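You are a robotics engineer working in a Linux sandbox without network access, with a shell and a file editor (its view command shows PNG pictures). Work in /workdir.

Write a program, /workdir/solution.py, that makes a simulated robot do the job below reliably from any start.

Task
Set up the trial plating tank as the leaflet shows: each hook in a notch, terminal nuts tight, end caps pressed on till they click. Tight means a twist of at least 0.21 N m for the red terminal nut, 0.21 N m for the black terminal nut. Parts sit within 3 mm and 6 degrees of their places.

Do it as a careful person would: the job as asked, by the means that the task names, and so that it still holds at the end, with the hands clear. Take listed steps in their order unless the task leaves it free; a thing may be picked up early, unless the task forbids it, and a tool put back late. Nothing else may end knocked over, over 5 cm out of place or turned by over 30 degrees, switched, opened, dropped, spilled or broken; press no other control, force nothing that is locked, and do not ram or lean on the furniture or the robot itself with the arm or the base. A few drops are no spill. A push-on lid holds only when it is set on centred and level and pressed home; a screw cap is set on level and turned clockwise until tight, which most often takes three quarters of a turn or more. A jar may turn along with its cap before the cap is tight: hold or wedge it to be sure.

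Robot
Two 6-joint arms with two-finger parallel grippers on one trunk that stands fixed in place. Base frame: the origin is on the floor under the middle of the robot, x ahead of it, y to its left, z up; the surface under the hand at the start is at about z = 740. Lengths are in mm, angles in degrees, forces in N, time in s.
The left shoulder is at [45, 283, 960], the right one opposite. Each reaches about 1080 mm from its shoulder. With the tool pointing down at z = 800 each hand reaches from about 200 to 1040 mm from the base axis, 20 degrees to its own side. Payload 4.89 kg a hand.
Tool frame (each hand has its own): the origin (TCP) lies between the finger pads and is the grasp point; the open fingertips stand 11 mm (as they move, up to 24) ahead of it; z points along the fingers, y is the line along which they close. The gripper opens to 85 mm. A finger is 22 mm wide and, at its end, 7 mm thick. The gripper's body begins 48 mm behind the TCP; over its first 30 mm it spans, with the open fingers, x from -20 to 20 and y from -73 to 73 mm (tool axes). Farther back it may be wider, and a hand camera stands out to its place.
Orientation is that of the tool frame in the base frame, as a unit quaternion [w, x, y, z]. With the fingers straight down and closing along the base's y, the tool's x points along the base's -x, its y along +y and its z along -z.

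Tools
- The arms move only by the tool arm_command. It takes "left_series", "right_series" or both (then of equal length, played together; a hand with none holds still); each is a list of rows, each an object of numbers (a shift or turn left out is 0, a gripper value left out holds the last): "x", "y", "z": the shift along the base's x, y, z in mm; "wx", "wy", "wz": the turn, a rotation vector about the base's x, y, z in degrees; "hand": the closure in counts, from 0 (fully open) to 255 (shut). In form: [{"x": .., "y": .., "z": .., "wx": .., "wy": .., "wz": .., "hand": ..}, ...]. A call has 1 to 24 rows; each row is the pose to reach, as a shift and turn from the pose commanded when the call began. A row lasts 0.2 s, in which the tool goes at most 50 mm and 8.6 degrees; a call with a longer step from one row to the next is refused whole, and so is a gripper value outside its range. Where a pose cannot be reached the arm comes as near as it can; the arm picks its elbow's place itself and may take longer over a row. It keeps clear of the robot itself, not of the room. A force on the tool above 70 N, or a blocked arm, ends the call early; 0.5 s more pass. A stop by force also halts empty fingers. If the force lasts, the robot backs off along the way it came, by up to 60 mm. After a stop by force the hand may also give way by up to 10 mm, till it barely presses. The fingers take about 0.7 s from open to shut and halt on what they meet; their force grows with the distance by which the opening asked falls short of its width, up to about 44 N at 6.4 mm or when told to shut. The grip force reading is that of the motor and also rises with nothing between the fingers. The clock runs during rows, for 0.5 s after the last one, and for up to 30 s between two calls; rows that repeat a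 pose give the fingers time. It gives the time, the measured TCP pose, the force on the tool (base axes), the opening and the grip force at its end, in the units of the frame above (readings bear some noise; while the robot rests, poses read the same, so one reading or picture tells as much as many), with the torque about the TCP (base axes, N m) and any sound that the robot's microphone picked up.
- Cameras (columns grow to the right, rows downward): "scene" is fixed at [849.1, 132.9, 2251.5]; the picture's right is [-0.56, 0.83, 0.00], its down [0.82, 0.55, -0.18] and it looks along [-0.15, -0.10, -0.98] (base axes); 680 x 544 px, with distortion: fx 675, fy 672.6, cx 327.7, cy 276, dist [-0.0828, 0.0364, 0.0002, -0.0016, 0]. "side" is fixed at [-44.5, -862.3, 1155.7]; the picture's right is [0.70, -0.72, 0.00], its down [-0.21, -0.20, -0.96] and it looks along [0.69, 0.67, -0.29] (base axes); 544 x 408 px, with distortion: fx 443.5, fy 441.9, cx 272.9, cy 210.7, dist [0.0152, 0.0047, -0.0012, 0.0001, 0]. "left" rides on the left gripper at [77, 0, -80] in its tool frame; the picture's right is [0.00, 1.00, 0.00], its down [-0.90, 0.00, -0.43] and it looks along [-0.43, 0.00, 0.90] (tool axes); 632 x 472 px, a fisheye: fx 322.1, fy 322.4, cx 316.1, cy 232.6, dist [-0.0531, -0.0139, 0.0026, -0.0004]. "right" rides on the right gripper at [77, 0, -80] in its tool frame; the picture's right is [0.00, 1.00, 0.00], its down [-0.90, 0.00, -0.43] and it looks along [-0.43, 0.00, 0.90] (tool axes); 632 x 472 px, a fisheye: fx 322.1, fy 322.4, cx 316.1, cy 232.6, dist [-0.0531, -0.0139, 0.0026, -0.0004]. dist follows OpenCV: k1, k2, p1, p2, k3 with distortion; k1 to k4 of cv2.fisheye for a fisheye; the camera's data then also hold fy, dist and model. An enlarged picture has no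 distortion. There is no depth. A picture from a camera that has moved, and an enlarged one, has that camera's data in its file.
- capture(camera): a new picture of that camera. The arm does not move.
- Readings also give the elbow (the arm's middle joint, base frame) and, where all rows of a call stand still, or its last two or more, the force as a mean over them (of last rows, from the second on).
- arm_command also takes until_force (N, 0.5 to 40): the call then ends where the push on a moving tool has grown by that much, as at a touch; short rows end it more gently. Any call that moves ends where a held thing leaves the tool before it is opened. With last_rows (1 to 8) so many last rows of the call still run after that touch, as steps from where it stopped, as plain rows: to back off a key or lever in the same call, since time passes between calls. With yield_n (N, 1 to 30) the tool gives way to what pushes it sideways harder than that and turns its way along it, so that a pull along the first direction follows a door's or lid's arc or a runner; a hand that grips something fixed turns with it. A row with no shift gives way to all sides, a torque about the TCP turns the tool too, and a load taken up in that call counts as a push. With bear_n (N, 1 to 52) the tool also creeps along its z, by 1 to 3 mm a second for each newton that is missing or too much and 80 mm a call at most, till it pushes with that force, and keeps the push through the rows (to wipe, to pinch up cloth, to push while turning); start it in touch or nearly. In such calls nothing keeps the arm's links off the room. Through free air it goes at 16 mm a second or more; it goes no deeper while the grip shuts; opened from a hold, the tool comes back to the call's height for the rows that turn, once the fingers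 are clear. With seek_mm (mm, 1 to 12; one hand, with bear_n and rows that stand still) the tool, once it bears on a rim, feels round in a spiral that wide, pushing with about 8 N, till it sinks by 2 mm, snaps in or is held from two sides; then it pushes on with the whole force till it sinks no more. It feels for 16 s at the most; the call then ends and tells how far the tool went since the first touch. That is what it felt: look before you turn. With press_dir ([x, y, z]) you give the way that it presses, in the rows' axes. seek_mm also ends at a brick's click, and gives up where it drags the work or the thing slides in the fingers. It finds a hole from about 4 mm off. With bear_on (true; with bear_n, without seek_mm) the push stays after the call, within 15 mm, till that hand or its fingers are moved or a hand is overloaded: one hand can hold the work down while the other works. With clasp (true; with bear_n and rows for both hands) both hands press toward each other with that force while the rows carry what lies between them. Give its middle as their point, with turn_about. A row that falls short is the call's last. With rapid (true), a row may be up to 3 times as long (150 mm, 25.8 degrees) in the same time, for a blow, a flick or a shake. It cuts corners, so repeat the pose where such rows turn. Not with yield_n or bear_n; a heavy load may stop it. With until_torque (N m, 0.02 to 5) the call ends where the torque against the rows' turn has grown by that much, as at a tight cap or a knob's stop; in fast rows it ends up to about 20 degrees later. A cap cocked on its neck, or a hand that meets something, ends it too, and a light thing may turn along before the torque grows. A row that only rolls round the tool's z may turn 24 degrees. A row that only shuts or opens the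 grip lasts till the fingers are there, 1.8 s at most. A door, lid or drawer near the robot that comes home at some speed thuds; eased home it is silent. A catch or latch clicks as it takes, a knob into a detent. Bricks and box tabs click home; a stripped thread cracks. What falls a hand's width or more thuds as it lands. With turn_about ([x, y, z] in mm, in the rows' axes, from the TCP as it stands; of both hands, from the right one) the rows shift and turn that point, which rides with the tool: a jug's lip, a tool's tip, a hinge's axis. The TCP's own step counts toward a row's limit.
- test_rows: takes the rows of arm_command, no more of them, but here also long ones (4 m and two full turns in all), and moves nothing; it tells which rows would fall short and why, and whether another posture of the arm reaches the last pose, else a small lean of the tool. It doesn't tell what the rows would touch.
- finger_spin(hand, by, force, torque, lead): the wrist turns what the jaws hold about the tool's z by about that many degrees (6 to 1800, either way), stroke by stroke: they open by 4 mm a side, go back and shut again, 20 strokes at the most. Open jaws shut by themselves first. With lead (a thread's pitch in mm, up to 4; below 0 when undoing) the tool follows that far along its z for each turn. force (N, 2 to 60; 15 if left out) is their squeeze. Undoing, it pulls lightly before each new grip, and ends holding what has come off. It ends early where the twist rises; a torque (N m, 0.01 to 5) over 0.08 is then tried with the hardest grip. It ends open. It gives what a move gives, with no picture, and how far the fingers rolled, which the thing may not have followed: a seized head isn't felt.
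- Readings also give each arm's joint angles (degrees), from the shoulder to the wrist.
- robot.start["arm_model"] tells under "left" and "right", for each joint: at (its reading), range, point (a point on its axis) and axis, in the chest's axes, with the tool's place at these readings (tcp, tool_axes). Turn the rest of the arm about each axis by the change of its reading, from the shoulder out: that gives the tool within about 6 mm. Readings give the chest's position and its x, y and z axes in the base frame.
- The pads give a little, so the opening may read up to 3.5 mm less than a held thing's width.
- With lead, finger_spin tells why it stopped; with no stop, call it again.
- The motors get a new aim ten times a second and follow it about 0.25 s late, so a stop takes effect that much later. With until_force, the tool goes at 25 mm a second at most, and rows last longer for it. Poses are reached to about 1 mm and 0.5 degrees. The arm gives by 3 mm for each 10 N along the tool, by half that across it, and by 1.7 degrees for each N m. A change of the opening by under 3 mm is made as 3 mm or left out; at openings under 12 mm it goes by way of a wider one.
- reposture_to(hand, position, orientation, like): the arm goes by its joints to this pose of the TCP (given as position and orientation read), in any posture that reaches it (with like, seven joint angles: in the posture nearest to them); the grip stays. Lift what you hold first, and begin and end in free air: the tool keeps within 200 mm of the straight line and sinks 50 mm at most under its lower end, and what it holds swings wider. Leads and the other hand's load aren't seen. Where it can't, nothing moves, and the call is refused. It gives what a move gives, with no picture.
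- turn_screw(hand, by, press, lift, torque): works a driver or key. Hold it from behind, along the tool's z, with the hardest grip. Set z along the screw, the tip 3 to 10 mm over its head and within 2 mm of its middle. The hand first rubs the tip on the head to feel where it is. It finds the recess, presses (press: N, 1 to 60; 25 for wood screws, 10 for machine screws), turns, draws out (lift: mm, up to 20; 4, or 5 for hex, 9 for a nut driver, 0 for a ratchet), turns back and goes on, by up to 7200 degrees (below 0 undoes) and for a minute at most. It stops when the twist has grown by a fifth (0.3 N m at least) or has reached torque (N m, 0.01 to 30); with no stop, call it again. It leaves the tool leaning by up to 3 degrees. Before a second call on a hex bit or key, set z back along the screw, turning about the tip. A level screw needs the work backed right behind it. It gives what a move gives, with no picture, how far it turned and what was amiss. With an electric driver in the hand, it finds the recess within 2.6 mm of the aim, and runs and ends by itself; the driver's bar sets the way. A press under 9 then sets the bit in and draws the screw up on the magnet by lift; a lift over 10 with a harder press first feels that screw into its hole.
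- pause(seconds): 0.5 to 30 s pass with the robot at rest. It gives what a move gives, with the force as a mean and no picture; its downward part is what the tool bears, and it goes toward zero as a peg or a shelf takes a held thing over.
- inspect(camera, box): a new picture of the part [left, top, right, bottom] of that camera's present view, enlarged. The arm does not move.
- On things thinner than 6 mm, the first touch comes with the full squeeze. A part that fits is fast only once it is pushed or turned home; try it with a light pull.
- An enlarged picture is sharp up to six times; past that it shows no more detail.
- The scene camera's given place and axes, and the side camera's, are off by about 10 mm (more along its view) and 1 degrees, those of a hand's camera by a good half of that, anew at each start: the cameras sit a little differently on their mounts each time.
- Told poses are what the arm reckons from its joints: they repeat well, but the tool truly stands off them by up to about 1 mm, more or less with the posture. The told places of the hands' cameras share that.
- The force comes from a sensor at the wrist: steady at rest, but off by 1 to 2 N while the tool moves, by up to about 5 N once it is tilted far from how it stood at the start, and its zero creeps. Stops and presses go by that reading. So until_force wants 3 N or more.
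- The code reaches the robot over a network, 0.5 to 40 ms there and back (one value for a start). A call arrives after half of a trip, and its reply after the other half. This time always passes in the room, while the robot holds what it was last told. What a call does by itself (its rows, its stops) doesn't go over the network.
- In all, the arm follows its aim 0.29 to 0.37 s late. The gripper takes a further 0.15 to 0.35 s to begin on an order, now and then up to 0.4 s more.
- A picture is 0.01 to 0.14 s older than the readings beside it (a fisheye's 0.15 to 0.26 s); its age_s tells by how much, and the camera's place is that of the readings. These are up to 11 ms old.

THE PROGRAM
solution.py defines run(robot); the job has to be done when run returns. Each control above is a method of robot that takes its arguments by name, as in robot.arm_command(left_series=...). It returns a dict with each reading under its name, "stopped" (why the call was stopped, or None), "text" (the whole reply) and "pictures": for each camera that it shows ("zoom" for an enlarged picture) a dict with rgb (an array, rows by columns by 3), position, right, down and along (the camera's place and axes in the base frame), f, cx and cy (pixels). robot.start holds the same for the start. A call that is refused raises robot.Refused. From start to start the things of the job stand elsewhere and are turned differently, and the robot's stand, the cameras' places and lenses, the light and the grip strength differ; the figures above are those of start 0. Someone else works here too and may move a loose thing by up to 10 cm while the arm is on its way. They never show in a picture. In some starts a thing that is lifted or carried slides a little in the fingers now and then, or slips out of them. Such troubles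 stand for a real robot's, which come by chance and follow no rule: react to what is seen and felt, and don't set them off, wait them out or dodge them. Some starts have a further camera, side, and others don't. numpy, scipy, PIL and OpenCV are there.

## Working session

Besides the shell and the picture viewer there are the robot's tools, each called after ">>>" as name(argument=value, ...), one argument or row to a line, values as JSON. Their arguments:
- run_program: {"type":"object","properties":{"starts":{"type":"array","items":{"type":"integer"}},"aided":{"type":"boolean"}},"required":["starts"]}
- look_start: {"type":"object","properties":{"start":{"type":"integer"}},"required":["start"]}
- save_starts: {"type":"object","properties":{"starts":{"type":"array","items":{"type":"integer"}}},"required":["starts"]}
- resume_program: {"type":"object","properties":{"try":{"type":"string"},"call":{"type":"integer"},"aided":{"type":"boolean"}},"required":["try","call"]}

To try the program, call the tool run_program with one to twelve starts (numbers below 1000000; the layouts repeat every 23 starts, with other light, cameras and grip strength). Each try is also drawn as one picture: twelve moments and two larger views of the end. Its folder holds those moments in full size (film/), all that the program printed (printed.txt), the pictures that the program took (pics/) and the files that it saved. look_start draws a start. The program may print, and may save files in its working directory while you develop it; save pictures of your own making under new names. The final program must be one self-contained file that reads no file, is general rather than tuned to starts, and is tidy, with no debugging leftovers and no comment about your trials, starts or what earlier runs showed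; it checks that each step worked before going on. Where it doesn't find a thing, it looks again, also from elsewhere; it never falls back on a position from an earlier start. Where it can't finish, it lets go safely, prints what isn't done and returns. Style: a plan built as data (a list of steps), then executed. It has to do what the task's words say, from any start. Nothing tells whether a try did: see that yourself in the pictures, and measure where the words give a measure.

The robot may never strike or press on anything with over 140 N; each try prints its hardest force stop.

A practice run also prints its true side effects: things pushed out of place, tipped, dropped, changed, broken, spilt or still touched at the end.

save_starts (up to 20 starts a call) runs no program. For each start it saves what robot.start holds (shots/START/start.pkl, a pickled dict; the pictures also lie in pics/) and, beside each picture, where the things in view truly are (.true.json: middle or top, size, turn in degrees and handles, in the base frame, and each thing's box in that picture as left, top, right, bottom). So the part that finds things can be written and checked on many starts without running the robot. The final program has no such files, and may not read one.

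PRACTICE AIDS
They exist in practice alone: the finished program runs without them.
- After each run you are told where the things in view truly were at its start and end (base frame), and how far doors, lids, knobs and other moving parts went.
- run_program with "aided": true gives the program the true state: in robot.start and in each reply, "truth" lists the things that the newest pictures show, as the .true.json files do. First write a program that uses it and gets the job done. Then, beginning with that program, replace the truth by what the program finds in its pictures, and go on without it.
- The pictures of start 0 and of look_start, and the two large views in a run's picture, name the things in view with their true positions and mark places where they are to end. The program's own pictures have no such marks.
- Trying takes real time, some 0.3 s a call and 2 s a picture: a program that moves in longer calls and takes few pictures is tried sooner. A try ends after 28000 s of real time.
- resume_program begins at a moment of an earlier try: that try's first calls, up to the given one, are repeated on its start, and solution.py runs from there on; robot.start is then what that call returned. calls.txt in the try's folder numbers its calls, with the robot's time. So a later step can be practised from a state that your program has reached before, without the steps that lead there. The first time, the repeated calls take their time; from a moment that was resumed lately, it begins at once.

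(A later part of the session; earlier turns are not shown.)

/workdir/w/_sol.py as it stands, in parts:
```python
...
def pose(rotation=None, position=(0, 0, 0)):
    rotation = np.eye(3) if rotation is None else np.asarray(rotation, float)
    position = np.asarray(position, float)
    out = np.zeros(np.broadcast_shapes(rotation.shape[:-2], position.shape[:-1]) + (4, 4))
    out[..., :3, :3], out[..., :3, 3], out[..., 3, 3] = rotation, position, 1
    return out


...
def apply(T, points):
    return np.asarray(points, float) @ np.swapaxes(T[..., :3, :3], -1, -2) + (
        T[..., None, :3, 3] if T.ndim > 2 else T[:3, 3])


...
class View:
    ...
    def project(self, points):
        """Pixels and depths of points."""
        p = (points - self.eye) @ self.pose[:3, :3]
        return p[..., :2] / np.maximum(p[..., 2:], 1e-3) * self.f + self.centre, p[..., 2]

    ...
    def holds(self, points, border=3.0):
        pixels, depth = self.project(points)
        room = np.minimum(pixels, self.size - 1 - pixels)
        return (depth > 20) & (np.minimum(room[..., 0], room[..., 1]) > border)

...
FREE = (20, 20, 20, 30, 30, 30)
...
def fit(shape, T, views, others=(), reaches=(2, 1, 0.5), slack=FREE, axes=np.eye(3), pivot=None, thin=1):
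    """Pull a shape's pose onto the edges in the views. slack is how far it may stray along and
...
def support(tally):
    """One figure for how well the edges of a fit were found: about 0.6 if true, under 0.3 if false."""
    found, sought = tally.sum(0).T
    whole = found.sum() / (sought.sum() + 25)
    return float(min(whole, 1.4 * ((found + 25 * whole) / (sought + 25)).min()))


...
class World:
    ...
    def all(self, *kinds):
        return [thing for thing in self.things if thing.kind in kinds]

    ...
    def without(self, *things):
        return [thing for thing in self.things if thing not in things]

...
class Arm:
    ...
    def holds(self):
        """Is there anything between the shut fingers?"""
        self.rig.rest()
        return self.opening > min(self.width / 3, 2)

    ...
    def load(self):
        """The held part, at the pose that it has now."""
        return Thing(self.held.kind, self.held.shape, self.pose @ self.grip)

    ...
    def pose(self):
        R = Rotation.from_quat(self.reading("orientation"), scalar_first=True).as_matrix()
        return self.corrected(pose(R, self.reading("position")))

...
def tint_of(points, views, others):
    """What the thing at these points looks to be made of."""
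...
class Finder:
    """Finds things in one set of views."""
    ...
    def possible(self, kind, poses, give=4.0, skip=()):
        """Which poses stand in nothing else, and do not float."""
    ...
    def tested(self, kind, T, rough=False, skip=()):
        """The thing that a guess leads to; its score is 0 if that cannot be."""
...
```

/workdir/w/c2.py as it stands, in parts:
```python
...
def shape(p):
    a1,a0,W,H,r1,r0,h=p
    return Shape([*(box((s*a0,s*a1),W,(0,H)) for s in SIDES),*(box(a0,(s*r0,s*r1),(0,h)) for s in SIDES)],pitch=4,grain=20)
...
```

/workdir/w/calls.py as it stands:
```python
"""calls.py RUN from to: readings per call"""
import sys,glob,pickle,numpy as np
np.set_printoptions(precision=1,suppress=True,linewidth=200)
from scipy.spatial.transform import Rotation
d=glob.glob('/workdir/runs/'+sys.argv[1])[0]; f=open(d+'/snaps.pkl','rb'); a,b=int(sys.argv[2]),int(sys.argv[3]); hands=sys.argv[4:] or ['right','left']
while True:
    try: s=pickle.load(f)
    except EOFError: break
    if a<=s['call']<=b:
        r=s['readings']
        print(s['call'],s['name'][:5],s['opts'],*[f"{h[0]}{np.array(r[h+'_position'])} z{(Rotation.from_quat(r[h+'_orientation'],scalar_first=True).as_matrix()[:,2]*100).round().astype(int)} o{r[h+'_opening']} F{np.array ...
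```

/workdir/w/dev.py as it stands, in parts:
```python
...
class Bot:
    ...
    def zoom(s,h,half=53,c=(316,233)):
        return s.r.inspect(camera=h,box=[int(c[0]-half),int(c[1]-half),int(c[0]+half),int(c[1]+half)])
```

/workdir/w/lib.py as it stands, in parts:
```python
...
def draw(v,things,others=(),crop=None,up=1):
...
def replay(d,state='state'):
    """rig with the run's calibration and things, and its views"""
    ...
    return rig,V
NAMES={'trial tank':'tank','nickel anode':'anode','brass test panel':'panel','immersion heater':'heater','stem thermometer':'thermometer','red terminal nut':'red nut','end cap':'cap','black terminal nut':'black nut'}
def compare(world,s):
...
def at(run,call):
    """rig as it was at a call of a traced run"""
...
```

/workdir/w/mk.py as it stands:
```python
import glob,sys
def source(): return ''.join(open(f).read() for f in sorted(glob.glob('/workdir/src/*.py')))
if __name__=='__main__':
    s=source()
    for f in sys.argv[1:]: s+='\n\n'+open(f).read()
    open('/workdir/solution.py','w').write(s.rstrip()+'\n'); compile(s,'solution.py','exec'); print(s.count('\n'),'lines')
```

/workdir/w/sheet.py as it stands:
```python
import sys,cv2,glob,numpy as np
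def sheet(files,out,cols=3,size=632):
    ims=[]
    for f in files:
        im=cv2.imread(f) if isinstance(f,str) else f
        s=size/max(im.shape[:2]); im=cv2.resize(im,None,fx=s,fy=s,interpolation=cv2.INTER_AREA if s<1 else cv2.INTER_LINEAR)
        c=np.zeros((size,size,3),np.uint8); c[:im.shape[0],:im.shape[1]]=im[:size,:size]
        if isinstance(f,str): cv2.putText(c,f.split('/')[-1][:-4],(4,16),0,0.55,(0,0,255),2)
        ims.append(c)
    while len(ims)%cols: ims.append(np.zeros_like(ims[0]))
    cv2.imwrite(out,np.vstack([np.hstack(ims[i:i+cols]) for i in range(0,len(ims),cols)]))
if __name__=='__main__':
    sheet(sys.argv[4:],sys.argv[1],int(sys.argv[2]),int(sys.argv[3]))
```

View /workdir/w/a.png

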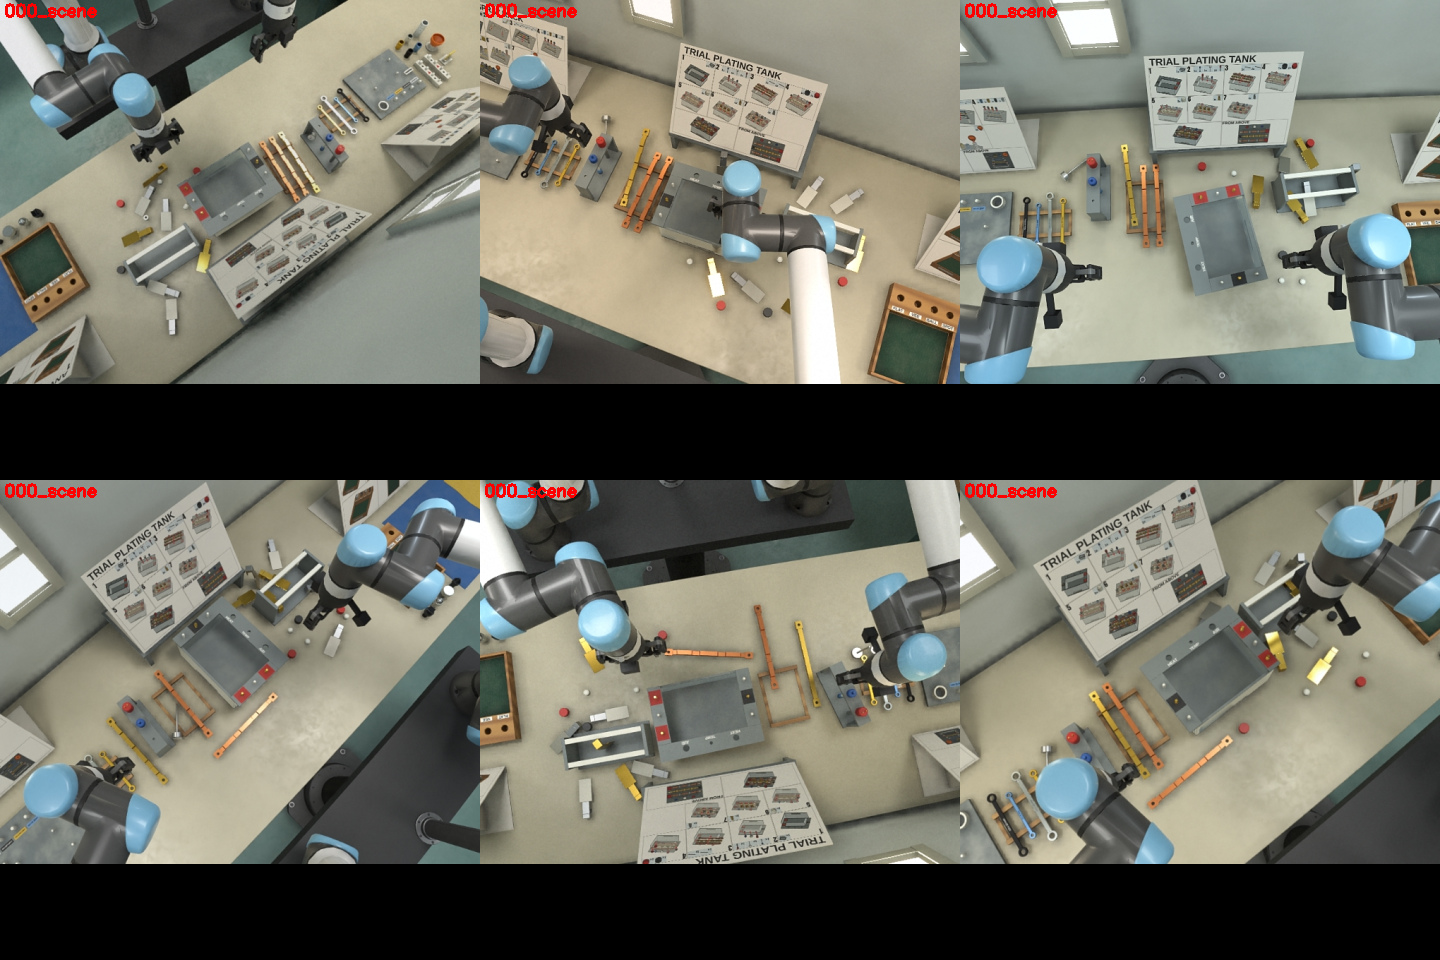

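```bash
cd /workdir/w; export OMP_NUM_THREADS=1 OPENBLAS_NUM_THREADS=1; grep -v note ../runs/027_start62/trace.txt | head -62 | cut -c1-260; cat > q6.py <<'E'
from lib import *
d='/workdir/runs/027_start62'
rig,V=replay(d,'survey'); W=rig.world
p=np.array([[735,396,850.]])
vs=[v for v in V['over'][:42] if v.holds(p,30)[0]]
ims=[cv2.resize(cv2.getRectSubPix(draw(v,W.all('stand','thermometer'),W.things),(330,330),tuple(map(float,v.project(p)[0][0]))),(400,400)) for v in vs[:8]]
ims+=[ims[0]*0]*(8-len(ims))
cv2.imwrite('a.png',np.vstack([np.hstack(ims[:4]),np.hstack(ims[4:])]))
E
python3 q6.py
```

```text
 139 c128 = find [<tank [692, -27, 811] z[-0.0, 0.0, 1.0] s0.68>]
 139 c128 = find [<shelf [1039, -23, 1496] z[-0.03, 0.0, 1.0] s0.50>]
 139 c128 = find [<rack [731, -318, 798] z[-0.0, 0.0, 1.0] s0.66>]
 139 c128 = find [<stand [707, 389, 795] z[-0.0, -0.0, 1.0] s0.67>]
 139 c128 = find [<heater [764, 404, 820] z[-0.0, 0.0, 1.0] s0.51>]
 139 c128 = find [<air pipe [707, 389, 817] z[-0.0, 0.0, 1.0] s0.56>]
 139 c128 = find [<anode bar [504, 16, 747] z[0.01, -0.0, 1.0] s0.68> <anode bar [514, 194, 756] z[-0.07, -0.0, 1.0] s0.66>]
 139 c128 = find [<cathode bar [589, 313, 747] z[0.0, 0.01, -1.0] s0.67>]
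 139 c128 = find [<panel [441, -347, 744] z[-0.92, -0.31, 0.23] s0.64> <panel [852, -287, 744] z[0.87, 0.43, 0.23] s0.64> <panel [721, -335, 806] z[-0.01, -0.0, 1.0] s0.55>]
 139 c128 = find [<anode [826, -219, 744] z[0.38, 0.9, 0.21] s0.58> <anode [682, -457, 745] z[-0.56, 0.8, 0.21] s0.52> <anode [640, -318, 745] z[0.04, -0.98, 0.21] s0.52>]
 139 c128 = find [<red nut [422, -116, 750] z[-0.0, -0.01, 1.0] s0.57> <red nut [607, -453, 751] z[-0.02, 0.01, 1.0] s0.59>]
 139 c128 = find [<black nut [663, -389, 751] z[-0.0, 0.02, 1.0] s0.44>]
 139 c128 = find [<thermometer [584, 475, 797] z[0.0, -0.0, -1.0] s0.77>]
 139 c128 = find [<cap [460, -206, 749] z[-0.0, 0.01, 1.0] s0.64> <cap [558, -377, 749] z[0.02, 0.0, 1.0] s0.64> <cap [577, -224, 749] z[0.01, 0.01, 1.0] s0.63>]
 139 c128 = find [<anode [876, -425, 744] z[0.97, -0.04, 0.22] s0.59>]
 139 c128 = find [<cradle [676, 220, 747] z[0.0, 0.03, 1.0] s0.57>]
 139 c128 > confirm <black nut [663, -389, 751] z[-0.0, 0.02, 1.0] s0.44>
 186 c138 = confirm True
 186 c138 > confirm <heater [764, 404, 820] z[-0.0, 0.0, 1.0] s0.51>
 208 c153  > comb [763.63, 403.75, 754.26] 110 None n5
 237 c171 = confirm False
 237 c171 > confirm <anode [640, -318, 745] z[0.04, -0.98, 0.21] s0.52>
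 259 c181 = confirm True
 259 c181 > confirm <anode [682, -457, 745] z[-0.56, 0.8, 0.21] s0.52>
 273 c191 = confirm True
 273 c191 > confirm <panel [721, -335, 806] z[-0.01, -0.0, 1.0] s0.55>
 309 c209 = confirm True
 309 c209 > confirm <air pipe [707, 389, 817] z[-0.0, 0.0, 1.0] s0.56>
 342 c227  > comb [707.37, 389.33, 754.26] 110 None n5
 367 c246   = find [<air pipe [716, 396, 900] z[-0.0, 0.0, -1.0] s0.51>]
 367 c246   > confirm <air pipe [716, 396, 900] z[-0.0, 0.0, -1.0] s0.51> False
 391 c261   = confirm False
 391 c261 = confirm False
 391 c261 > confirm <red nut [422, -116, 750] z[-0.0, -0.01, 1.0] s0.57>
 405 c270 = confirm True
 405 c270 > comb [670.51, 462.69, 754.26] 85 arr
 446 c288 > comb [594.29, 244.17, 754.26] 85 arr
 476 c306 > comb [669.85, 340.23, 754.26] 85 arr
 515 c325 > comb [546.91, 103.81, 754.26] 85 arr
 543 c343 > comb [811.91, -1.28, 754.26] 85 arr
 577 c361 > comb [507.22, -12.92, 754.26] 85 arr
 609 c380 > comb [499.45, 280.01, 754.26] 85 arr
 638 c398 > comb [601.54, 510.67, 754.26] 85 arr
 667 c416 > comb [712.01, 153.1, 754.26] 85 arr
 699 c434 > comb [767.31, 400.72, 754.26] 85 arr
 739 c453 > comb [634.58, -141.55, 754.26] 85 arr
 772 c471 > comb [708.74, -274.01, 754.26] 85 arr
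 805 c490 > comb [843.35, -133.43, 754.26] 85 arr
 833 c508 > comb [448.55, 192.29, 754.26] 85 arr
 861 c526 missing {'heater': 1, 'air pipe': 1}
 861 c526 STEP -2 parts that lie too near the tank moved into the open while it is empty
 861 c526 > slide slide rack r c13.6 w10 tip[-113, 0, 100] rel0 tilt0 at[732, -428, 740] narrow parts that lie too near the tank moved into the open while it is empty
 904 c539  > relocate <rack [732, -428, 798] z[-0.0, 0.0, 1.0] s0.66>
 921 c554  > confirm <anode [826, -219, 744] z[0.38, 0.9, 0.21] s0.58>
 936 c563  = confirm True
 936 c563 > pick pick anode r c7.4 w42 tip[1, 3, -71] rel92 tilt15 at[843, -178, 755] parts that lie too near the tank moved into the open while it is empty
 942 c567  sight True 0.69 [-0.2, -0.2, 0.3] n1
 950 c572  shut 38.00
 965 c579  gauge 2 0.29 0.67 [10.4, -0.6, 0.3, 0.7, 8.1, 1.8] n2
 965 c579 > put_down rest anode r c4.6 w38 tip[0, 5, -72] rel93 tilt16 at[357, 69, 757] parts that lie too near the tank moved into the open while it is empty
 983 c584  touch 4 7.00
 988 c586  > confirm <anode [350, 25, 748] z[0.14, 0.96, 0.23] s0.73>
```

View /workdir/w/a.png

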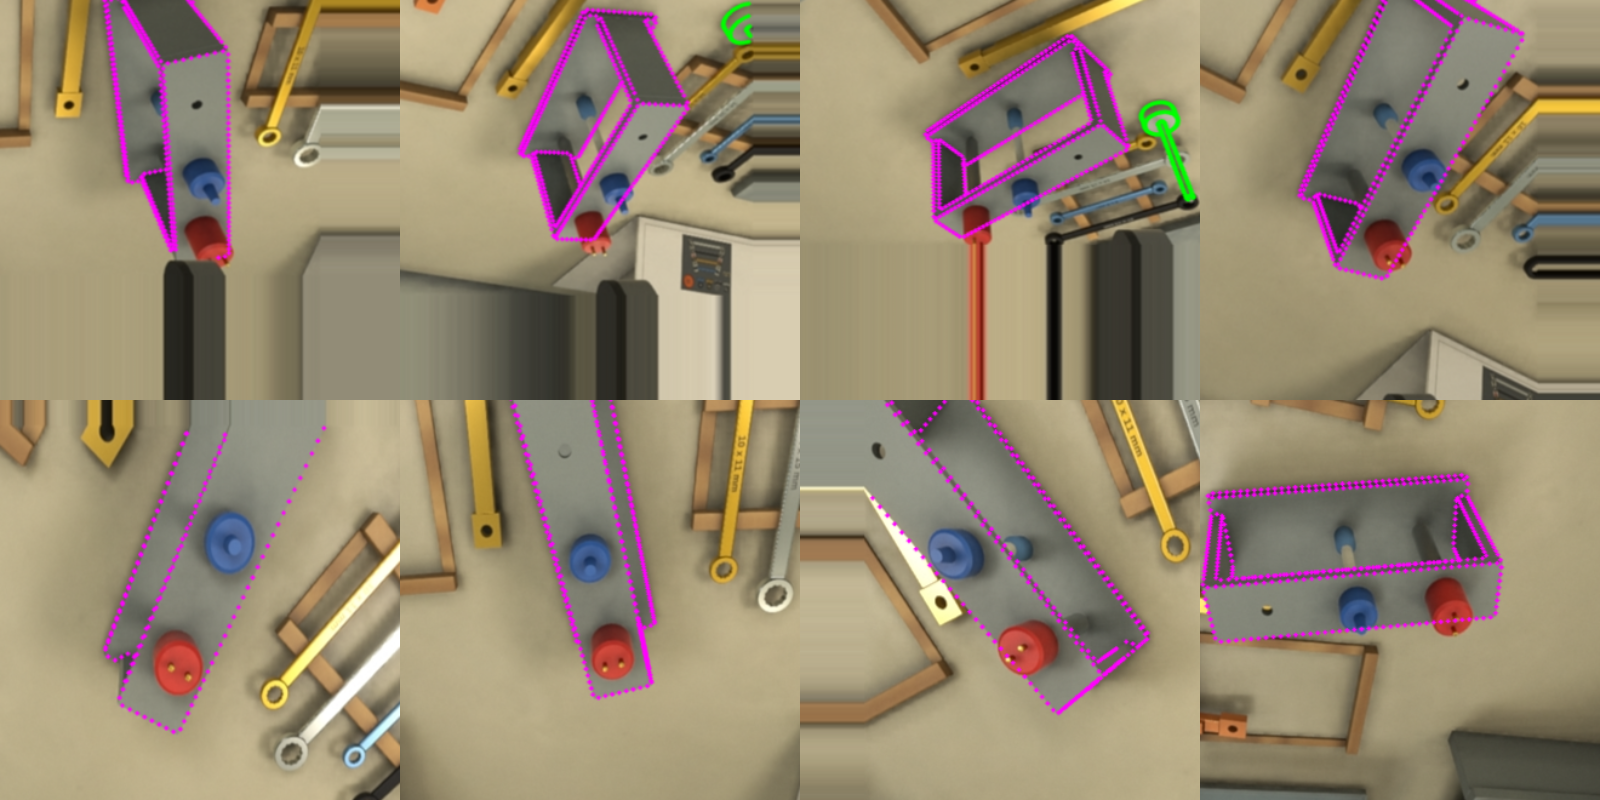

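```bash
cd /workdir/w; python3 - <<'E'
import json,sys,glob,os
from sheet import sheet
r='/workdir/runs/027_start62'
meta=json.load(open(f'{r}/log.json'))['views']
fs=sorted(glob.glob(f'{r}/pics/*zoom.png'),key=lambda f:int(os.path.basename(f).split('_')[0]))
sheet([f for f,m in zip(fs,meta) if 138<m['call']<=153 or 209<m['call']<=227][:10],'/workdir/w/b.png',5,300)
E
python3 calls.py 027_start62 128 228 left | grep arm_c | cut -c1-150 | head -40
```

```text
129 arm_c {} l[ 628.3 -349.5  908.6] z[ 42  -4 -90] o85.3 F[-0.9 -0.1  0.7] q[ 50  68   0  25 112 107  87]  
130 arm_c {} l[ 607.1 -378.9  885.2] z[ 44  -7 -90] o85.3 F[-0.6 -0.2  0.8] q[ 52  72   0  22 114 108  87]  
133 arm_c {} l[ 617.5 -331.2  877. ] z[ 25 -42 -87] o85.3 F[-0.8  0.1 -0.4] q[ 43  57   0  55 141  82 -78]  
136 arm_c {} l[ 602.  -369.6  881.3] z[ 38  -9 -92] o85.3 F[-0.7 -0.3  0.3] q[  51   68    0   28  115  104 -125]  
139 arm_c {} l[768.7 303.7 927.4] z[ -8  65 -75] o85.3 F[ 0.5 -1.1  0.8] q[ 11  45   0  64  94 129 -82]  
142 arm_c {} l[775.9 410.3 965.5] z[-12  -9 -99] o85.3 F[-0.4 -0.1 -0.2] q[ -11   36    0   66   94   86 -104]  
145 arm_c {} l[716.4 423.3 957.2] z[ 33 -20 -92] o85.3 F[-0.5  0.1  0.3] q[-19  18   0 104 137  73 -60]  
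148 arm_c {} l[781.5 494.6 933.7] z[-12 -67 -74] o85.3 F[-1.9  0.4 -0.9] q[-27  46   0  58  75  58 -88]  
151 arm_c {} l[796.9 298.8 915.1] z[-28  74 -61] o85.3 F[ 0.1 -0.5  0.6] q[  12   62    0   34   62  132 -143]  
154 arm_c {} l[808.1 499.4 885.2] z[-30 -57 -77] o85.3 F[-1.5  1.  -0.4] q[ -24   59    0   39   65   66 -124]  
157 arm_c {} l[694.2 508.2 866.1] z[ 42 -64 -64] o85.3 F[-0.9  0.6  0.2] q[-38  30   0 109 134  40 -21]  
160 arm_c {} l[719.5 312.  887.9] z[ 25  52 -81] o85.3 F[ 0.5 -0.9  1.2] q[  9  33   0  97 141 124 -18]  
163 arm_c {} l[480.8 301.4 991.6] z[ 62  36 -70] o85.3 F[ 0.4 -0.2  1.3] q[ 14  -6   0 141 172 119 -27]  
166 arm_c {} l[785.4 289.9 875.8] z[-10  66 -74] o85.3 F[ 0.8 -0.9  0.5] q[ 12  51   0  60  93 129  71]  
169 arm_c {} l[822.6 480.  891.6] z[-33 -43 -84] o85.3 F[-0.9  0.5 -0.9] q[-20  61   0  33  65  73 128]  
172 arm_c {} l[ 642.5 -219.8  949. ] z[ 27  18 -95] o85.3 F[ 0.2 -0.4  1. ] q[ 44  57   0  36  97 108  32]  
173 arm_c {} l[ 579.5 -335.4  886.6] z[ 43   6 -90] o85.3 F[0.  0.1 0.5] q[ 53  64   0  36 113 112  12]  
176 arm_c {} l[ 624.9 -270.4  891.3] z[  7 -38 -92] o85.3 F[-0.6  0.7 -0.1] q[ 38  52   0  57 127  75 -48]  
179 arm_c {} l[ 610.7 -313.8  896.9] z[ 15   1 -99] o85.3 F[ 0.4 -0.4  0.1] q[  46   69    0   18   93   97 -134]  
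182 arm_c {} l[ 623.9 -393.6  870.6] z[ 41 -52 -75] o85.3 F[-1.6  0.5 -0.4] q[ 47  65   0  49 155  87  33]  
183 arm_c {} l[ 626.9 -387.1  868.4] z[ 43 -53 -73] o85.3 F[-1.2  0.3  0.1] q[ 46  64   0  51 158  87  41]  
186 arm_c {} l[ 580.3 -437.3  853.9] z[ 75 -12 -65] o85.3 F[-0.2  0.   0.7] q[ 59  81   0  20 138 126 113]  
189 arm_c {} l[ 607.1 -424.2  873.8] z[ 54 -18 -82] o85.3 F[-0.6 -0.2  0.1] q[ 54  77   0  17 123 109 167]  
192 arm_c {} l[ 733.  -265.1  934.1] z[ -5 -43 -90] o85.3 F[-0.7  1.  -0.1] q[ 32  70   0  16  97  67 128]  
195 arm_c {} l[ 630.2 -330.1  919.6] z[ 67  -3 -74] o85.3 F[-0.2  0.1  0.8] q[ 52  62   0  45 137 121  83]  
198 arm_c {} l[ 706.7 -286.7  943.2] z[  6 -37 -93] o85.3 F[-0.7 -0.2 -0.7] q[ 36  65   0  26 106  75 -51]  
201 arm_c {} l[ 638.8  454.1 1160.4] z[ 11  -6 -99] o85.3 F[0.  0.  0.5] q[-19   6   0  82  94  85 -46]  
202 arm_c {} l[ 400.6  559.5 1129.7] z[   0    0 -100] o85.3 F[ 0.  -0.4 -0.3] q[-44 -21   0 109  88  90 -44]  
203 arm_c {} l[ 400.5  559.7 1129.7] z[   0    0 -100] o85.3 F[-0.2 -0.2 -0.1] q[-44 -20   0 108  88  90 -44]  
206 arm_c {} l[ 400.5  559.6 1129.7] z[   0    0 -100] o85.3 F[-0.3 -0.2 -0.1] q[-44 -20   0 108  88  90 -44]  
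207 arm_c {} l[ 400.6  559.6 1129.6] z[   0    0 -100] o85.3 F[-0.1 -0.5 -0.1] q[-44 -20   0 108  88  90 -44]  
210 arm_c {} l[ 400.3  559.8 1129.7] z[   0    0 -100] o85.3 F[-0.6 -0.4 -0.1] q[-44 -20   0 108  88  90 -44]  
211 arm_c {} l[ 400.3  559.8 1129.7] z[   0    0 -100] o85.3 F[-0.5 -0.5 -0.3] q[-44 -20   0 108  88  90 -44]  
214 arm_c {} l[ 400.3  559.7 1129.7] z[   0    0 -100] o85.3 F[-0.7 -0.1 -0.1] q[-44 -20   0 108  88  90 -44]  
217 arm_c {} l[ 400.3  559.7 1129.8] z[   0    0 -100] o85.3 F[ 0.   0.1 -0.2] q[-44 -21   0 108  88  90 -44]  
220 arm_c {} l[ 400.4  559.6 1129.7] z[   0    0 -100] o85.3 F[-0.4  0.   0. ] q[-44 -20   0 108  88  90 -44]  
221 arm_c {} l[ 400.3  559.6 1129.8] z[   0    0 -100] o85.3 F[-0.4 -0.1 -0.2] q[-44 -21   0 108  88  90 -44]  
222 arm_c {} l[731.7 406.5 959.3] z[-16 -17 -97] o85.3 F[-0.5  0.6  0.1] q[-13  32   0  74  94  82 -65]  
225 arm_c {} l[744.8 466.7 934.7] z[-29 -57 -77] o85.3 F[-1.4  0.1 -1. ] q[ -24   45    0   58   70   66 -123]  
228 arm_c {} l[771.5 404.2 909. ] z[-40  -6 -91] o85.3 F[-1.   0.4 -0.5] q[ -10   49    0   51   76   90 -148]  
```

View /workdir/w/b.png

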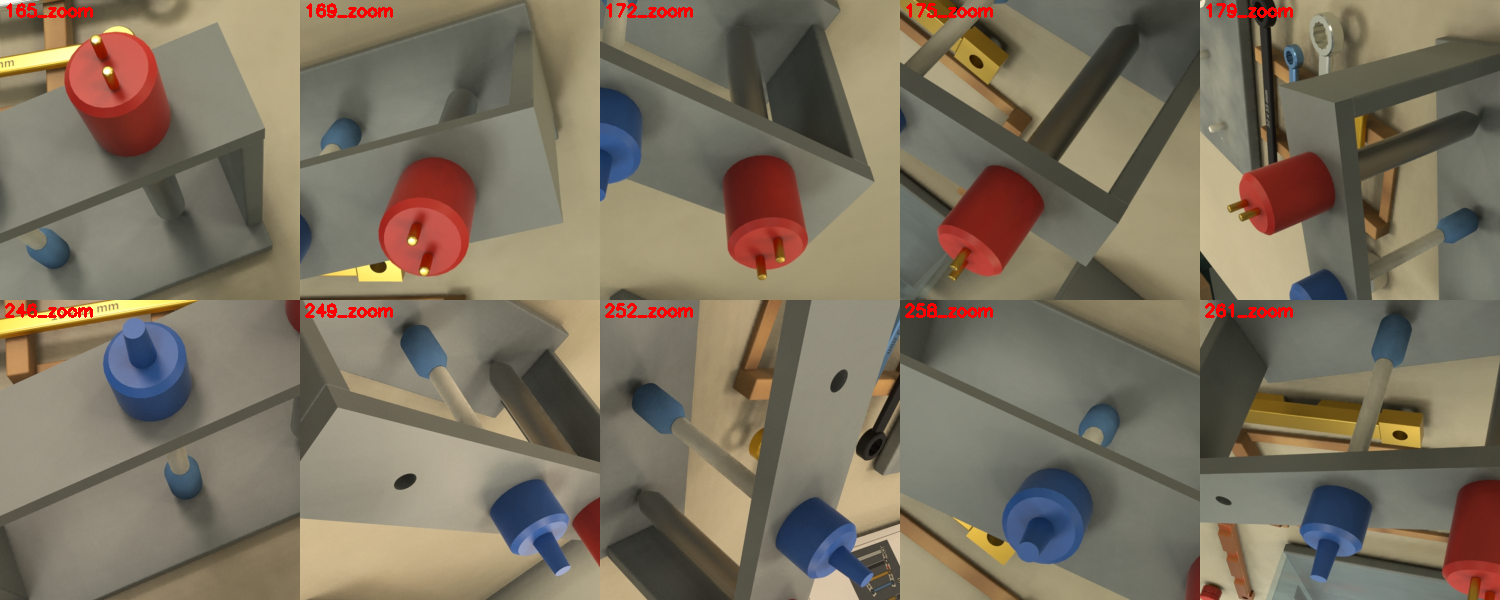

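```bash
cd /workdir/w; export OMP_NUM_THREADS=1 OPENBLAS_NUM_THREADS=1; cat > q7.py <<'E'
from lib import *
d='/workdir/runs/027_start62'
rig,V=replay(d,'survey'); ims=[]
for kind,a,b in (('heater',138,153),('air pipe',209,227)):
    r=at('027_start62',a+1); W=r.world
    vs=[v for v in V['all'] if a<v.meta['call']<=b]
    t=W.all(kind)[0]; st=W.all('stand')[0]
    F=Finder(W,vs); b=F.tested(kind,t.pose,False,(t,))
    T,tally=fit(t.shape,t.pose,vs,W.without(t),(2,1.2,0.7,0.5),FREE)
    print(kind,b.score,b.middle,support(tally),F.possible(kind,T[None],2.5,(t,)),tint_of(apply(T,t.shape.cores),vs,W.without(t)))
    for v in vs:
        T2,tally=fit(st.shape,st.pose,[v],W.without(st),(6,4,2,1.2,0.7,0.5),(20,20,.1,.05,.05,10)); print('  stand',(T2[:3,3]-st.pose[:3,3]).round(1),round(support(tally),2))
    ims.append(np.hstack([cv2.resize(draw(v,[t,st],W.things),(300,300)) for v in vs]))
cv2.imwrite('a.png',np.vstack(ims))
E
python3 q7.py; python3 - <<'E'
import pickle,numpy as np
f=open('/workdir/runs/027_start62/snaps.pkl','rb')
for i in range(130):
    s=pickle.load(f); r=s['readings']
    if s['call']>60 and s['name']!='pause': print(s['call'],np.round(r['left_position']),r['left_ft_force'],r.get('heard'),end=' | ')
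    if s['call']>140: break
E
```

```text
heater 0.0 [763.34 403.8  820.45] 0.7619896010015355 [ True] copper
  stand [ 0.1  0.1 -0. ] 0.67
  stand [ 0.2 -0.2 -0. ] 0.68
  stand [ 0.3  0.3 -0. ] 0.69
  stand [ 0.2 -0.4  0. ] 0.71
  stand [-0.2  0.1 -0. ] 0.68
air pipe 0.0 [707.24 389.6  817.54] 0.10174707615622049 [ True] grey
  stand [ 7.6  6.7 -0. ] 0.68
  stand [8.4 7.  0. ] 0.64
  stand [8.6 7.7 0. ] 0.61
  stand [ 8.4  7.3 -0. ] 0.65
  stand [ 7.6  6.9 -0. ] 0.64
62 [ 400.  560. 1130.] [0.0, 0.2, 0.0] None | 65 [ 400.  560. 1130.] [-0.2, 0.0, 0.4] None | 68 [ 400.  560. 1130.] [-0.4, 0.0, 0.1] None | 71 [ 400.  560. 1130.] [-0.5, -0.1, 0.1] None | 72 [ 508.  200. 1132.] [0.1, -0.1, 0.4] None | 75 [ 375.  179. 1129.] [-0.3, -0.1, -0.4] None | 78 [ 475.   58. 1126.] [-0.2, 0.0, 0.3] None | 81 [ 613.   29. 1173.] [-0.3, 0.0, 0.1] None | 84 [ 536.   74. 1154.] [-0.2, -0.2, -0.3] None | 87 [ 554.  171. 1146.] [-0.2, -0.3, 0.2] None | 90 [ 697.  189. 1181.] [-0.5, -0.7, 0.1] None | 93 [ 804.  150. 1191.] [-0.3, -0.1, 0.0] None | 96 [ 790.  395. 1204.] [0.2, -0.6, 0.1] None | 99 [ 688.  370. 1183.] [-0.2, 0.2, -0.1] None | 102 [ 838.  525. 1190.] [-0.4, -0.2, 0.1] None | 105 [ 649.  504. 1173.] [-0.4, 0.5, 0.4] None | 108 [ 522.  443. 1150.] [0.0, 0.2, -0.5] None | 111 [ 578.  608. 1136.] [-0.6, -0.5, -0.1] None | 114 [ 479.  533. 1134.] [-0.5, 0.7, -0.3] None | 117 [ 412.  480. 1125.] [0.2, -0.1, 0.1] None | 120 [ 453.  376. 1104.] [-0.6, -0.5, 0.1] None | 123 [ 444.  343. 1124.] [-0.7, 0.1, 0.3] None | 126 [ 419.  343. 1141.] [0.3, -0.7, 0.0] None | 129 [ 628. -350.  909.] [-0.9, -0.1, 0.7] None | 130 [ 607. -379.  885.] [-0.6, -0.2, 0.8] None | 133 [ 618. -331.  877.] [-0.8, 0.1, -0.4] None | 136 [ 602. -370.  881.] [-0.7, -0.3, 0.3] None | 139 [769. 304. 927.] [0.5, -1.1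, 0.8] None | 142 [776. 410. 966.] [-0.4, -0.1, -0.2] None | 
```

```bash
cd /workdir; cp -r src src_ctx9; sed -n 1,33p src/20_fit.py; cat src/15_models.py | sed -n 1,83p; sed -n 1,45p src/00_head.py; python3 - <<'E'
import pickle,numpy as np
D={**pickle.load(open('w/tints0.pkl','rb')),**pickle.load(open('w/tints1.pkl','rb'))}
def r(c): return np.median(c[:,1:]/c[:,:2],0)
S={}
for d,R in D.items():
    for hand in ('left','right'):
        t=np.vstack([v for k,v in R.items() if k[0]==hand and k[1]=='tank']); w=r(t)
        for k,v in R.items():
            if k[0]==hand and len(k)==3 and len(v)>8: S.setdefault(k[1],[]).append([*(r(v)/w*(1.04,0.95)),np.median(v[:,1])/R[hand,'level']])
for k,v in S.items(): print('%12s'%k,len(v),np.percentile(v,[0,3,50,97,100],0).T.round(2).tolist())
E
```

```text
# ---------------------------------------------------------------------------------------------
# Pictures, and fitting a shape to their edges
# ---------------------------------------------------------------------------------------------

class View:
    """An enlarged (undistorted) picture with its camera's pose and the tool's pose as told;
    blinds hide part of it."""

    def __init__(self, picture, hand, told):
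        self.told, self.pose = told, None
        self.hand, self.rgb, self.blinds = hand, picture["rgb"], []
        self.f, self.centre = picture["f"], np.array([picture["cx"], picture["cy"]], float)
        self.size = np.array(self.rgb.shape[1::-1])
        self._slopes = None

    @property
    def eye(self):
        return self.pose[:3, 3]

    def project(self, points):
        """Pixels and depths of points."""
        p = (points - self.eye) @ self.pose[:3, :3]
        return p[..., :2] / np.maximum(p[..., 2:], 1e-3) * self.f + self.centre, p[..., 2]

    def rays(self, pixels):
        flat = (pixels - self.centre) / self.f
        return unit(np.concatenate([flat, np.ones(flat.shape[:-1] + (1,))], -1)) @ self.pose[:3, :3].T

    def holds(self, points, border=3.0):
        pixels, depth = self.project(points)
        room = np.minimum(pixels, self.size - 1 - pixels)
        return (depth > 20) & (np.minimum(room[..., 0], room[..., 1]) > border)

# ---------------------------------------------------------------------------------------------
# The things of the job. In the tank's frame the red terminals are at +x, the instruments at +y.
# ---------------------------------------------------------------------------------------------

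BENCH, BENCH_DEPTH = 740.0, 840.0
DECK, POST_TOP, POST_X, HOLE_Y = 123.0, 142.0, 125.0, 78.8
FRONT_Y, MIDDLE_Y, BACK_Y = -74.3, -24.3, 25.7
BAR_END, NOTCH = 9.7, 8.5
SIDES = (-1, 1)
PINS = [(s * 5, 0, [(29.6, 1.65), (37.7, 1.65)]) for s in SIDES]


def turned(*profile, more=(), **options):
    return Shape(rounds=[(0, 0, list(profile)), *more], pitch=2.0, **options)


def bar_shape(ridges):
    ends = [box((s * 112.6, s * 137), 10, (0, BAR_END)) for s in SIDES]
    return Shape([box(112.6, 6.6, (0, NOTCH)), *ends, *(box(span, 6.6, (NOTCH, 15)) for span in ridges)],
                 rings=[(s * POST_X, 0, BAR_END, 4.4) for s in SIDES])


def hanger_shape(thickness):
    """The origin is the middle of the hook's roof; the plate hangs on the +y side."""
    plate = box(19, (9.8 - thickness / 2, 9.8 + thickness / 2), (-103.5, -35.5))
    return Shape([box(10, 11.7, (0, 12)), box(10, (7.7, 11.7), (-35.5, 0)), box(10, (-11.7, -7.7), (-14.5, 0)), plate],
                 pitch=2.5, grain=1.6, neck=-35)


def finger_reach(opening):
    """How far the fingertips stand ahead of the TCP."""
    return np.sqrt(57.0 ** 2 - (opening / 2 - 5) ** 2) - 32.5


@cache
def finger_shape(opening):
    h, tip = opening / 2, finger_reach(opening)
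    return Shape([box(11, (s * h, s * (h + 7)), (tip - 37.5, tip)) for s in SIDES], [(0, 0, [(-300, 39), (-90, 39)])],
                 glass=[box(7, (s * (h + 7), s * (h + 13.5)), (tip - 45, tip - 6)) for s in SIDES]
                 + [box(20, (s * min(h, 12), s * 68), (-90, tip - 39)) for s in SIDES], grain=20)


SHAPES = {
    "tank": Shape(
        [*(box((s * 107, s * 145), (-104.3, 57.6), (115, DECK)) for s in SIDES),
         box(145, (57.6, 104.7), (115, DECK)), box(107, (-104.3, -98.5), (115, 118.6))],
        [(s * POST_X, y, [(DECK, 3.9), (POST_TOP - 1.8, 3.9), (POST_TOP, 2.95)])
         for s in SIDES for y in (FRONT_Y, MIDDLE_Y, BACK_Y)],
        [line for s, y in ((1, FRONT_Y), (-1, MIDDLE_Y), (1, BACK_Y))
         for line in rectangle((s * 109.3, s * 143.1), (y - 20, y + 20), DECK)],
        [(-70, HOLE_Y, DECK, 7.8), (0, HOLE_Y, DECK, 3.9), (70, HOLE_Y, DECK, 8.7)],
        [box(124.5, (-104.3, 99), (0, 12)), box(124.5, (-104.3, -98.5), (12, 115)), box(124.5, (92, 99), (12, 115)),
         *(box((s * 118, s * 124.5), (-98.5, 92), (12, 115)) for s in SIDES)], grain=20),
    "rack": Shape([box(118, 54, (0, 7.7)), *(box((s * 108, s * 118), 45, (7.7, 114.5)) for s in SIDES),
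                   *(box(108, (s * 26, s * 40), (104.5, 114.5)) for s in SIDES)], pitch=5, grain=20),
    "stand": Shape([box(32, 94.7, (0, 7.7)), box(20, 94.7, (102.5, 110.2)),
                    *(box(20, (s * 87, s * 94.7), (7.7, 102.5)) for s in SIDES)], pitch=5, grain=20),
    "cradle": Shape([*(box((s * 74, s * 85.5), 61, (0, 14)) for s in SIDES),
                     *(box(74, (s * 51.5, s * 61), (0, 4)) for s in SIDES)], pitch=4, grain=20),
    "shelf": Shape([box((0, 200), 215, (86, 99)), *(box((0, 200), (s * 201, s * 215), (0, 86)) for s in SIDES)],
                   glass=[box((225, 400), 2000, (0, 1500)), box((90, 225), 212, (99, 230))], pitch=8, grain=900),
    "leaflet": Shape(glass=[box((0, 12), 212, (-4, 304))], marks=rectangle(0, 210, 300), grain=900),
    "heater": turned((-98, 3.4), (-91.5, 6.8), (0, 6.8), (0, 13), (27.6, 13), (29.6, 11), more=PINS),
    "thermometer": turned((-99, 1.5), (-94.5, 2.95), (0, 2.95), (0, 16), (14.2, 16)),
    "air pipe": turned((-98.5, 4), (-94.3, 7.6), (-80, 7.6), (-77.5, 3.9), (0, 3.9), (0, 12), (15.7, 12), (17.8, 10),
                       (17.8, 4), (31.4, 3)),
    "anode bar": bar_shape([(-99, -52), (-27.8, 27.8), (52, 99)]),
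    "cathode bar": bar_shape([(-99, -72), (-47.8, -12), (12, 47.8), (72, 99)]),
    "red nut": turned((0, 8), (5.1, 8), (5.1, 13.6), (13.6, 13.6), (21.1, 13.6), (22, 12.8)),
    "cap": turned((0, 9), (14.8, 9), (18.1, 6)),
    "panel": hanger_shape(2),
    "anode": hanger_shape(4),
}
SHAPES["black nut"], SHAPES["pins"] = SHAPES["red nut"], Shape(rounds=PINS, pitch=1.0)
LEAFLET_ON_SHELF = shift(5, 0, 103) @ turn(EY, 30.2)
FIXTURES = ("tank", "shelf", "rack", "stand", "cradle")
INSTRUMENTS, BARS = ("heater", "thermometer", "air pipe"), ("anode bar", "cathode bar")
NUTS, HANGERS = ("red nut", "black nut"), ("panel", "anode")
SMALL = NUTS + ("cap",)
STOCK = {**dict.fromkeys(FIXTURES, 1), "heater": 1, "air pipe": 1, "anode bar": 2, "cathode bar": 1,
         "panel": 3, "anode": 4, "red nut": 2, "black nut": 1, "thermometer": 1, "cap": 3}


"""Set up the trial plating tank as its leaflet shows.

The hand cameras calibrate themselves on a survey of the bench. Edges seen from several sides are
raised to 3-D lines, and models of the parts and fixtures are fitted to them. A list of steps then
takes each part to its seat: look, choose a grip that suits both ends (by way of the bench or the
other hand where none does), carry, seat by feel, and look again to check.

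Lengths are in mm, angles in degrees, forces in N. A pose is a 4 x 4 matrix in the base frame.
"""
import itertools
from contextlib import contextmanager, suppress
from dataclasses import dataclass, field, replace
from functools import cache, cached_property

import cv2
import numpy as np
from scipy.sparse.csgraph import dijkstra
from scipy.spatial import cKDTree
from scipy.spatial.distance import cdist
from scipy.spatial.transform import Rotation

HANDS = ("right", "left")
EX, EY, EZ = np.eye(3)


class Setback(Exception):
    """A move or a check did not work out; the step may be tried again."""


class Impasse(Exception):
    """The job cannot be carried further."""


# ---------------------------------------------------------------------------------------------
# Poses
# ---------------------------------------------------------------------------------------------

def dot(a, b):
    return np.einsum("...i,...i", a, b)


def cross(a, b):
    a, b = np.asarray(a), np.asarray(b)
    return a[..., [1, 2, 0]] * b[..., [2, 0, 1]] - a[..., [2, 0, 1]] * b[..., [1, 2, 0]]

        tank 72 [[1.04, 1.04, 1.04, 1.04, 1.04], [0.95, 0.95, 0.95, 0.95, 0.95], [0.59, 0.62, 0.68, 0.74, 0.76]]
       shelf 72 [[0.99, 1.01, 1.04, 1.06, 1.06], [0.91, 0.91, 0.94, 0.96, 0.98], [0.48, 0.49, 0.56, 0.62, 0.64]]
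        rack 40 [[1.0, 1.0, 1.01, 1.03, 1.04], [0.93, 0.93, 0.94, 0.96, 0.97], [0.73, 0.83, 0.89, 1.0, 1.02]]
       stand 38 [[1.0, 1.01, 1.02, 1.03, 1.03], [0.9, 0.9, 0.92, 0.93, 0.93], [0.57, 0.58, 0.66, 0.73, 0.75]]
      heater 35 [[0.32, 0.32, 0.35, 0.38, 0.39], [0.81, 0.84, 0.86, 0.88, 0.89], [0.26, 0.27, 0.32, 0.36, 0.38]]
    air pipe 35 [[1.5, 1.54, 1.58, 1.68, 1.7], [1.63, 1.63, 1.68, 1.74, 1.77], [0.34, 0.38, 0.42, 0.47, 0.49]]
   anode bar 115 [[0.6, 0.61, 0.63, 0.67, 0.71], [0.55, 0.56, 0.59, 0.64, 0.65], [0.46, 0.5, 0.68, 0.86, 0.88]]
 cathode bar 48 [[0.79, 0.8, 0.82, 0.85, 0.87], [0.37, 0.39, 0.41, 0.45, 0.55], [0.62, 0.74, 0.87, 1.0, 1.08]]
       panel 132 [[0.78, 0.8, 0.84, 0.87, 0.91], [0.33, 0.38, 0.41, 0.55, 0.64], [0.43, 0.52, 0.75, 1.04, 1.29]]
       anode 175 [[0.97, 0.99, 1.01, 1.04, 1.04], [0.85, 0.89, 0.96, 1.0, 1.01], [0.46, 0.5, 0.83, 1.12, 1.2]]
     red nut 105 [[0.31, 0.32, 0.38, 0.42, 0.44], [0.86, 0.87, 0.94, 0.96, 0.97], [0.26, 0.28, 0.42, 0.49, 0.53]]
 thermometer 35 [[0.81, 0.97, 0.99, 1.02, 1.03], [0.73, 0.87, 0.94, 0.99, 1.01], [0.49, 0.52, 0.84, 1.41, 1.44]]
   black nut 44 [[1.0, 1.01, 1.02, 1.04, 1.05], [0.95, 0.96, 0.99, 1.01, 1.02], [0.29, 0.29, 0.39, 0.5, 0.51]]
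         cap 114 [[0.98, 0.99, 1.0, 1.02, 1.02], [0.88, 0.92, 0.94, 0.96, 0.98], [0.76, 1.01, 1.27, 1.36, 1.39]]
```

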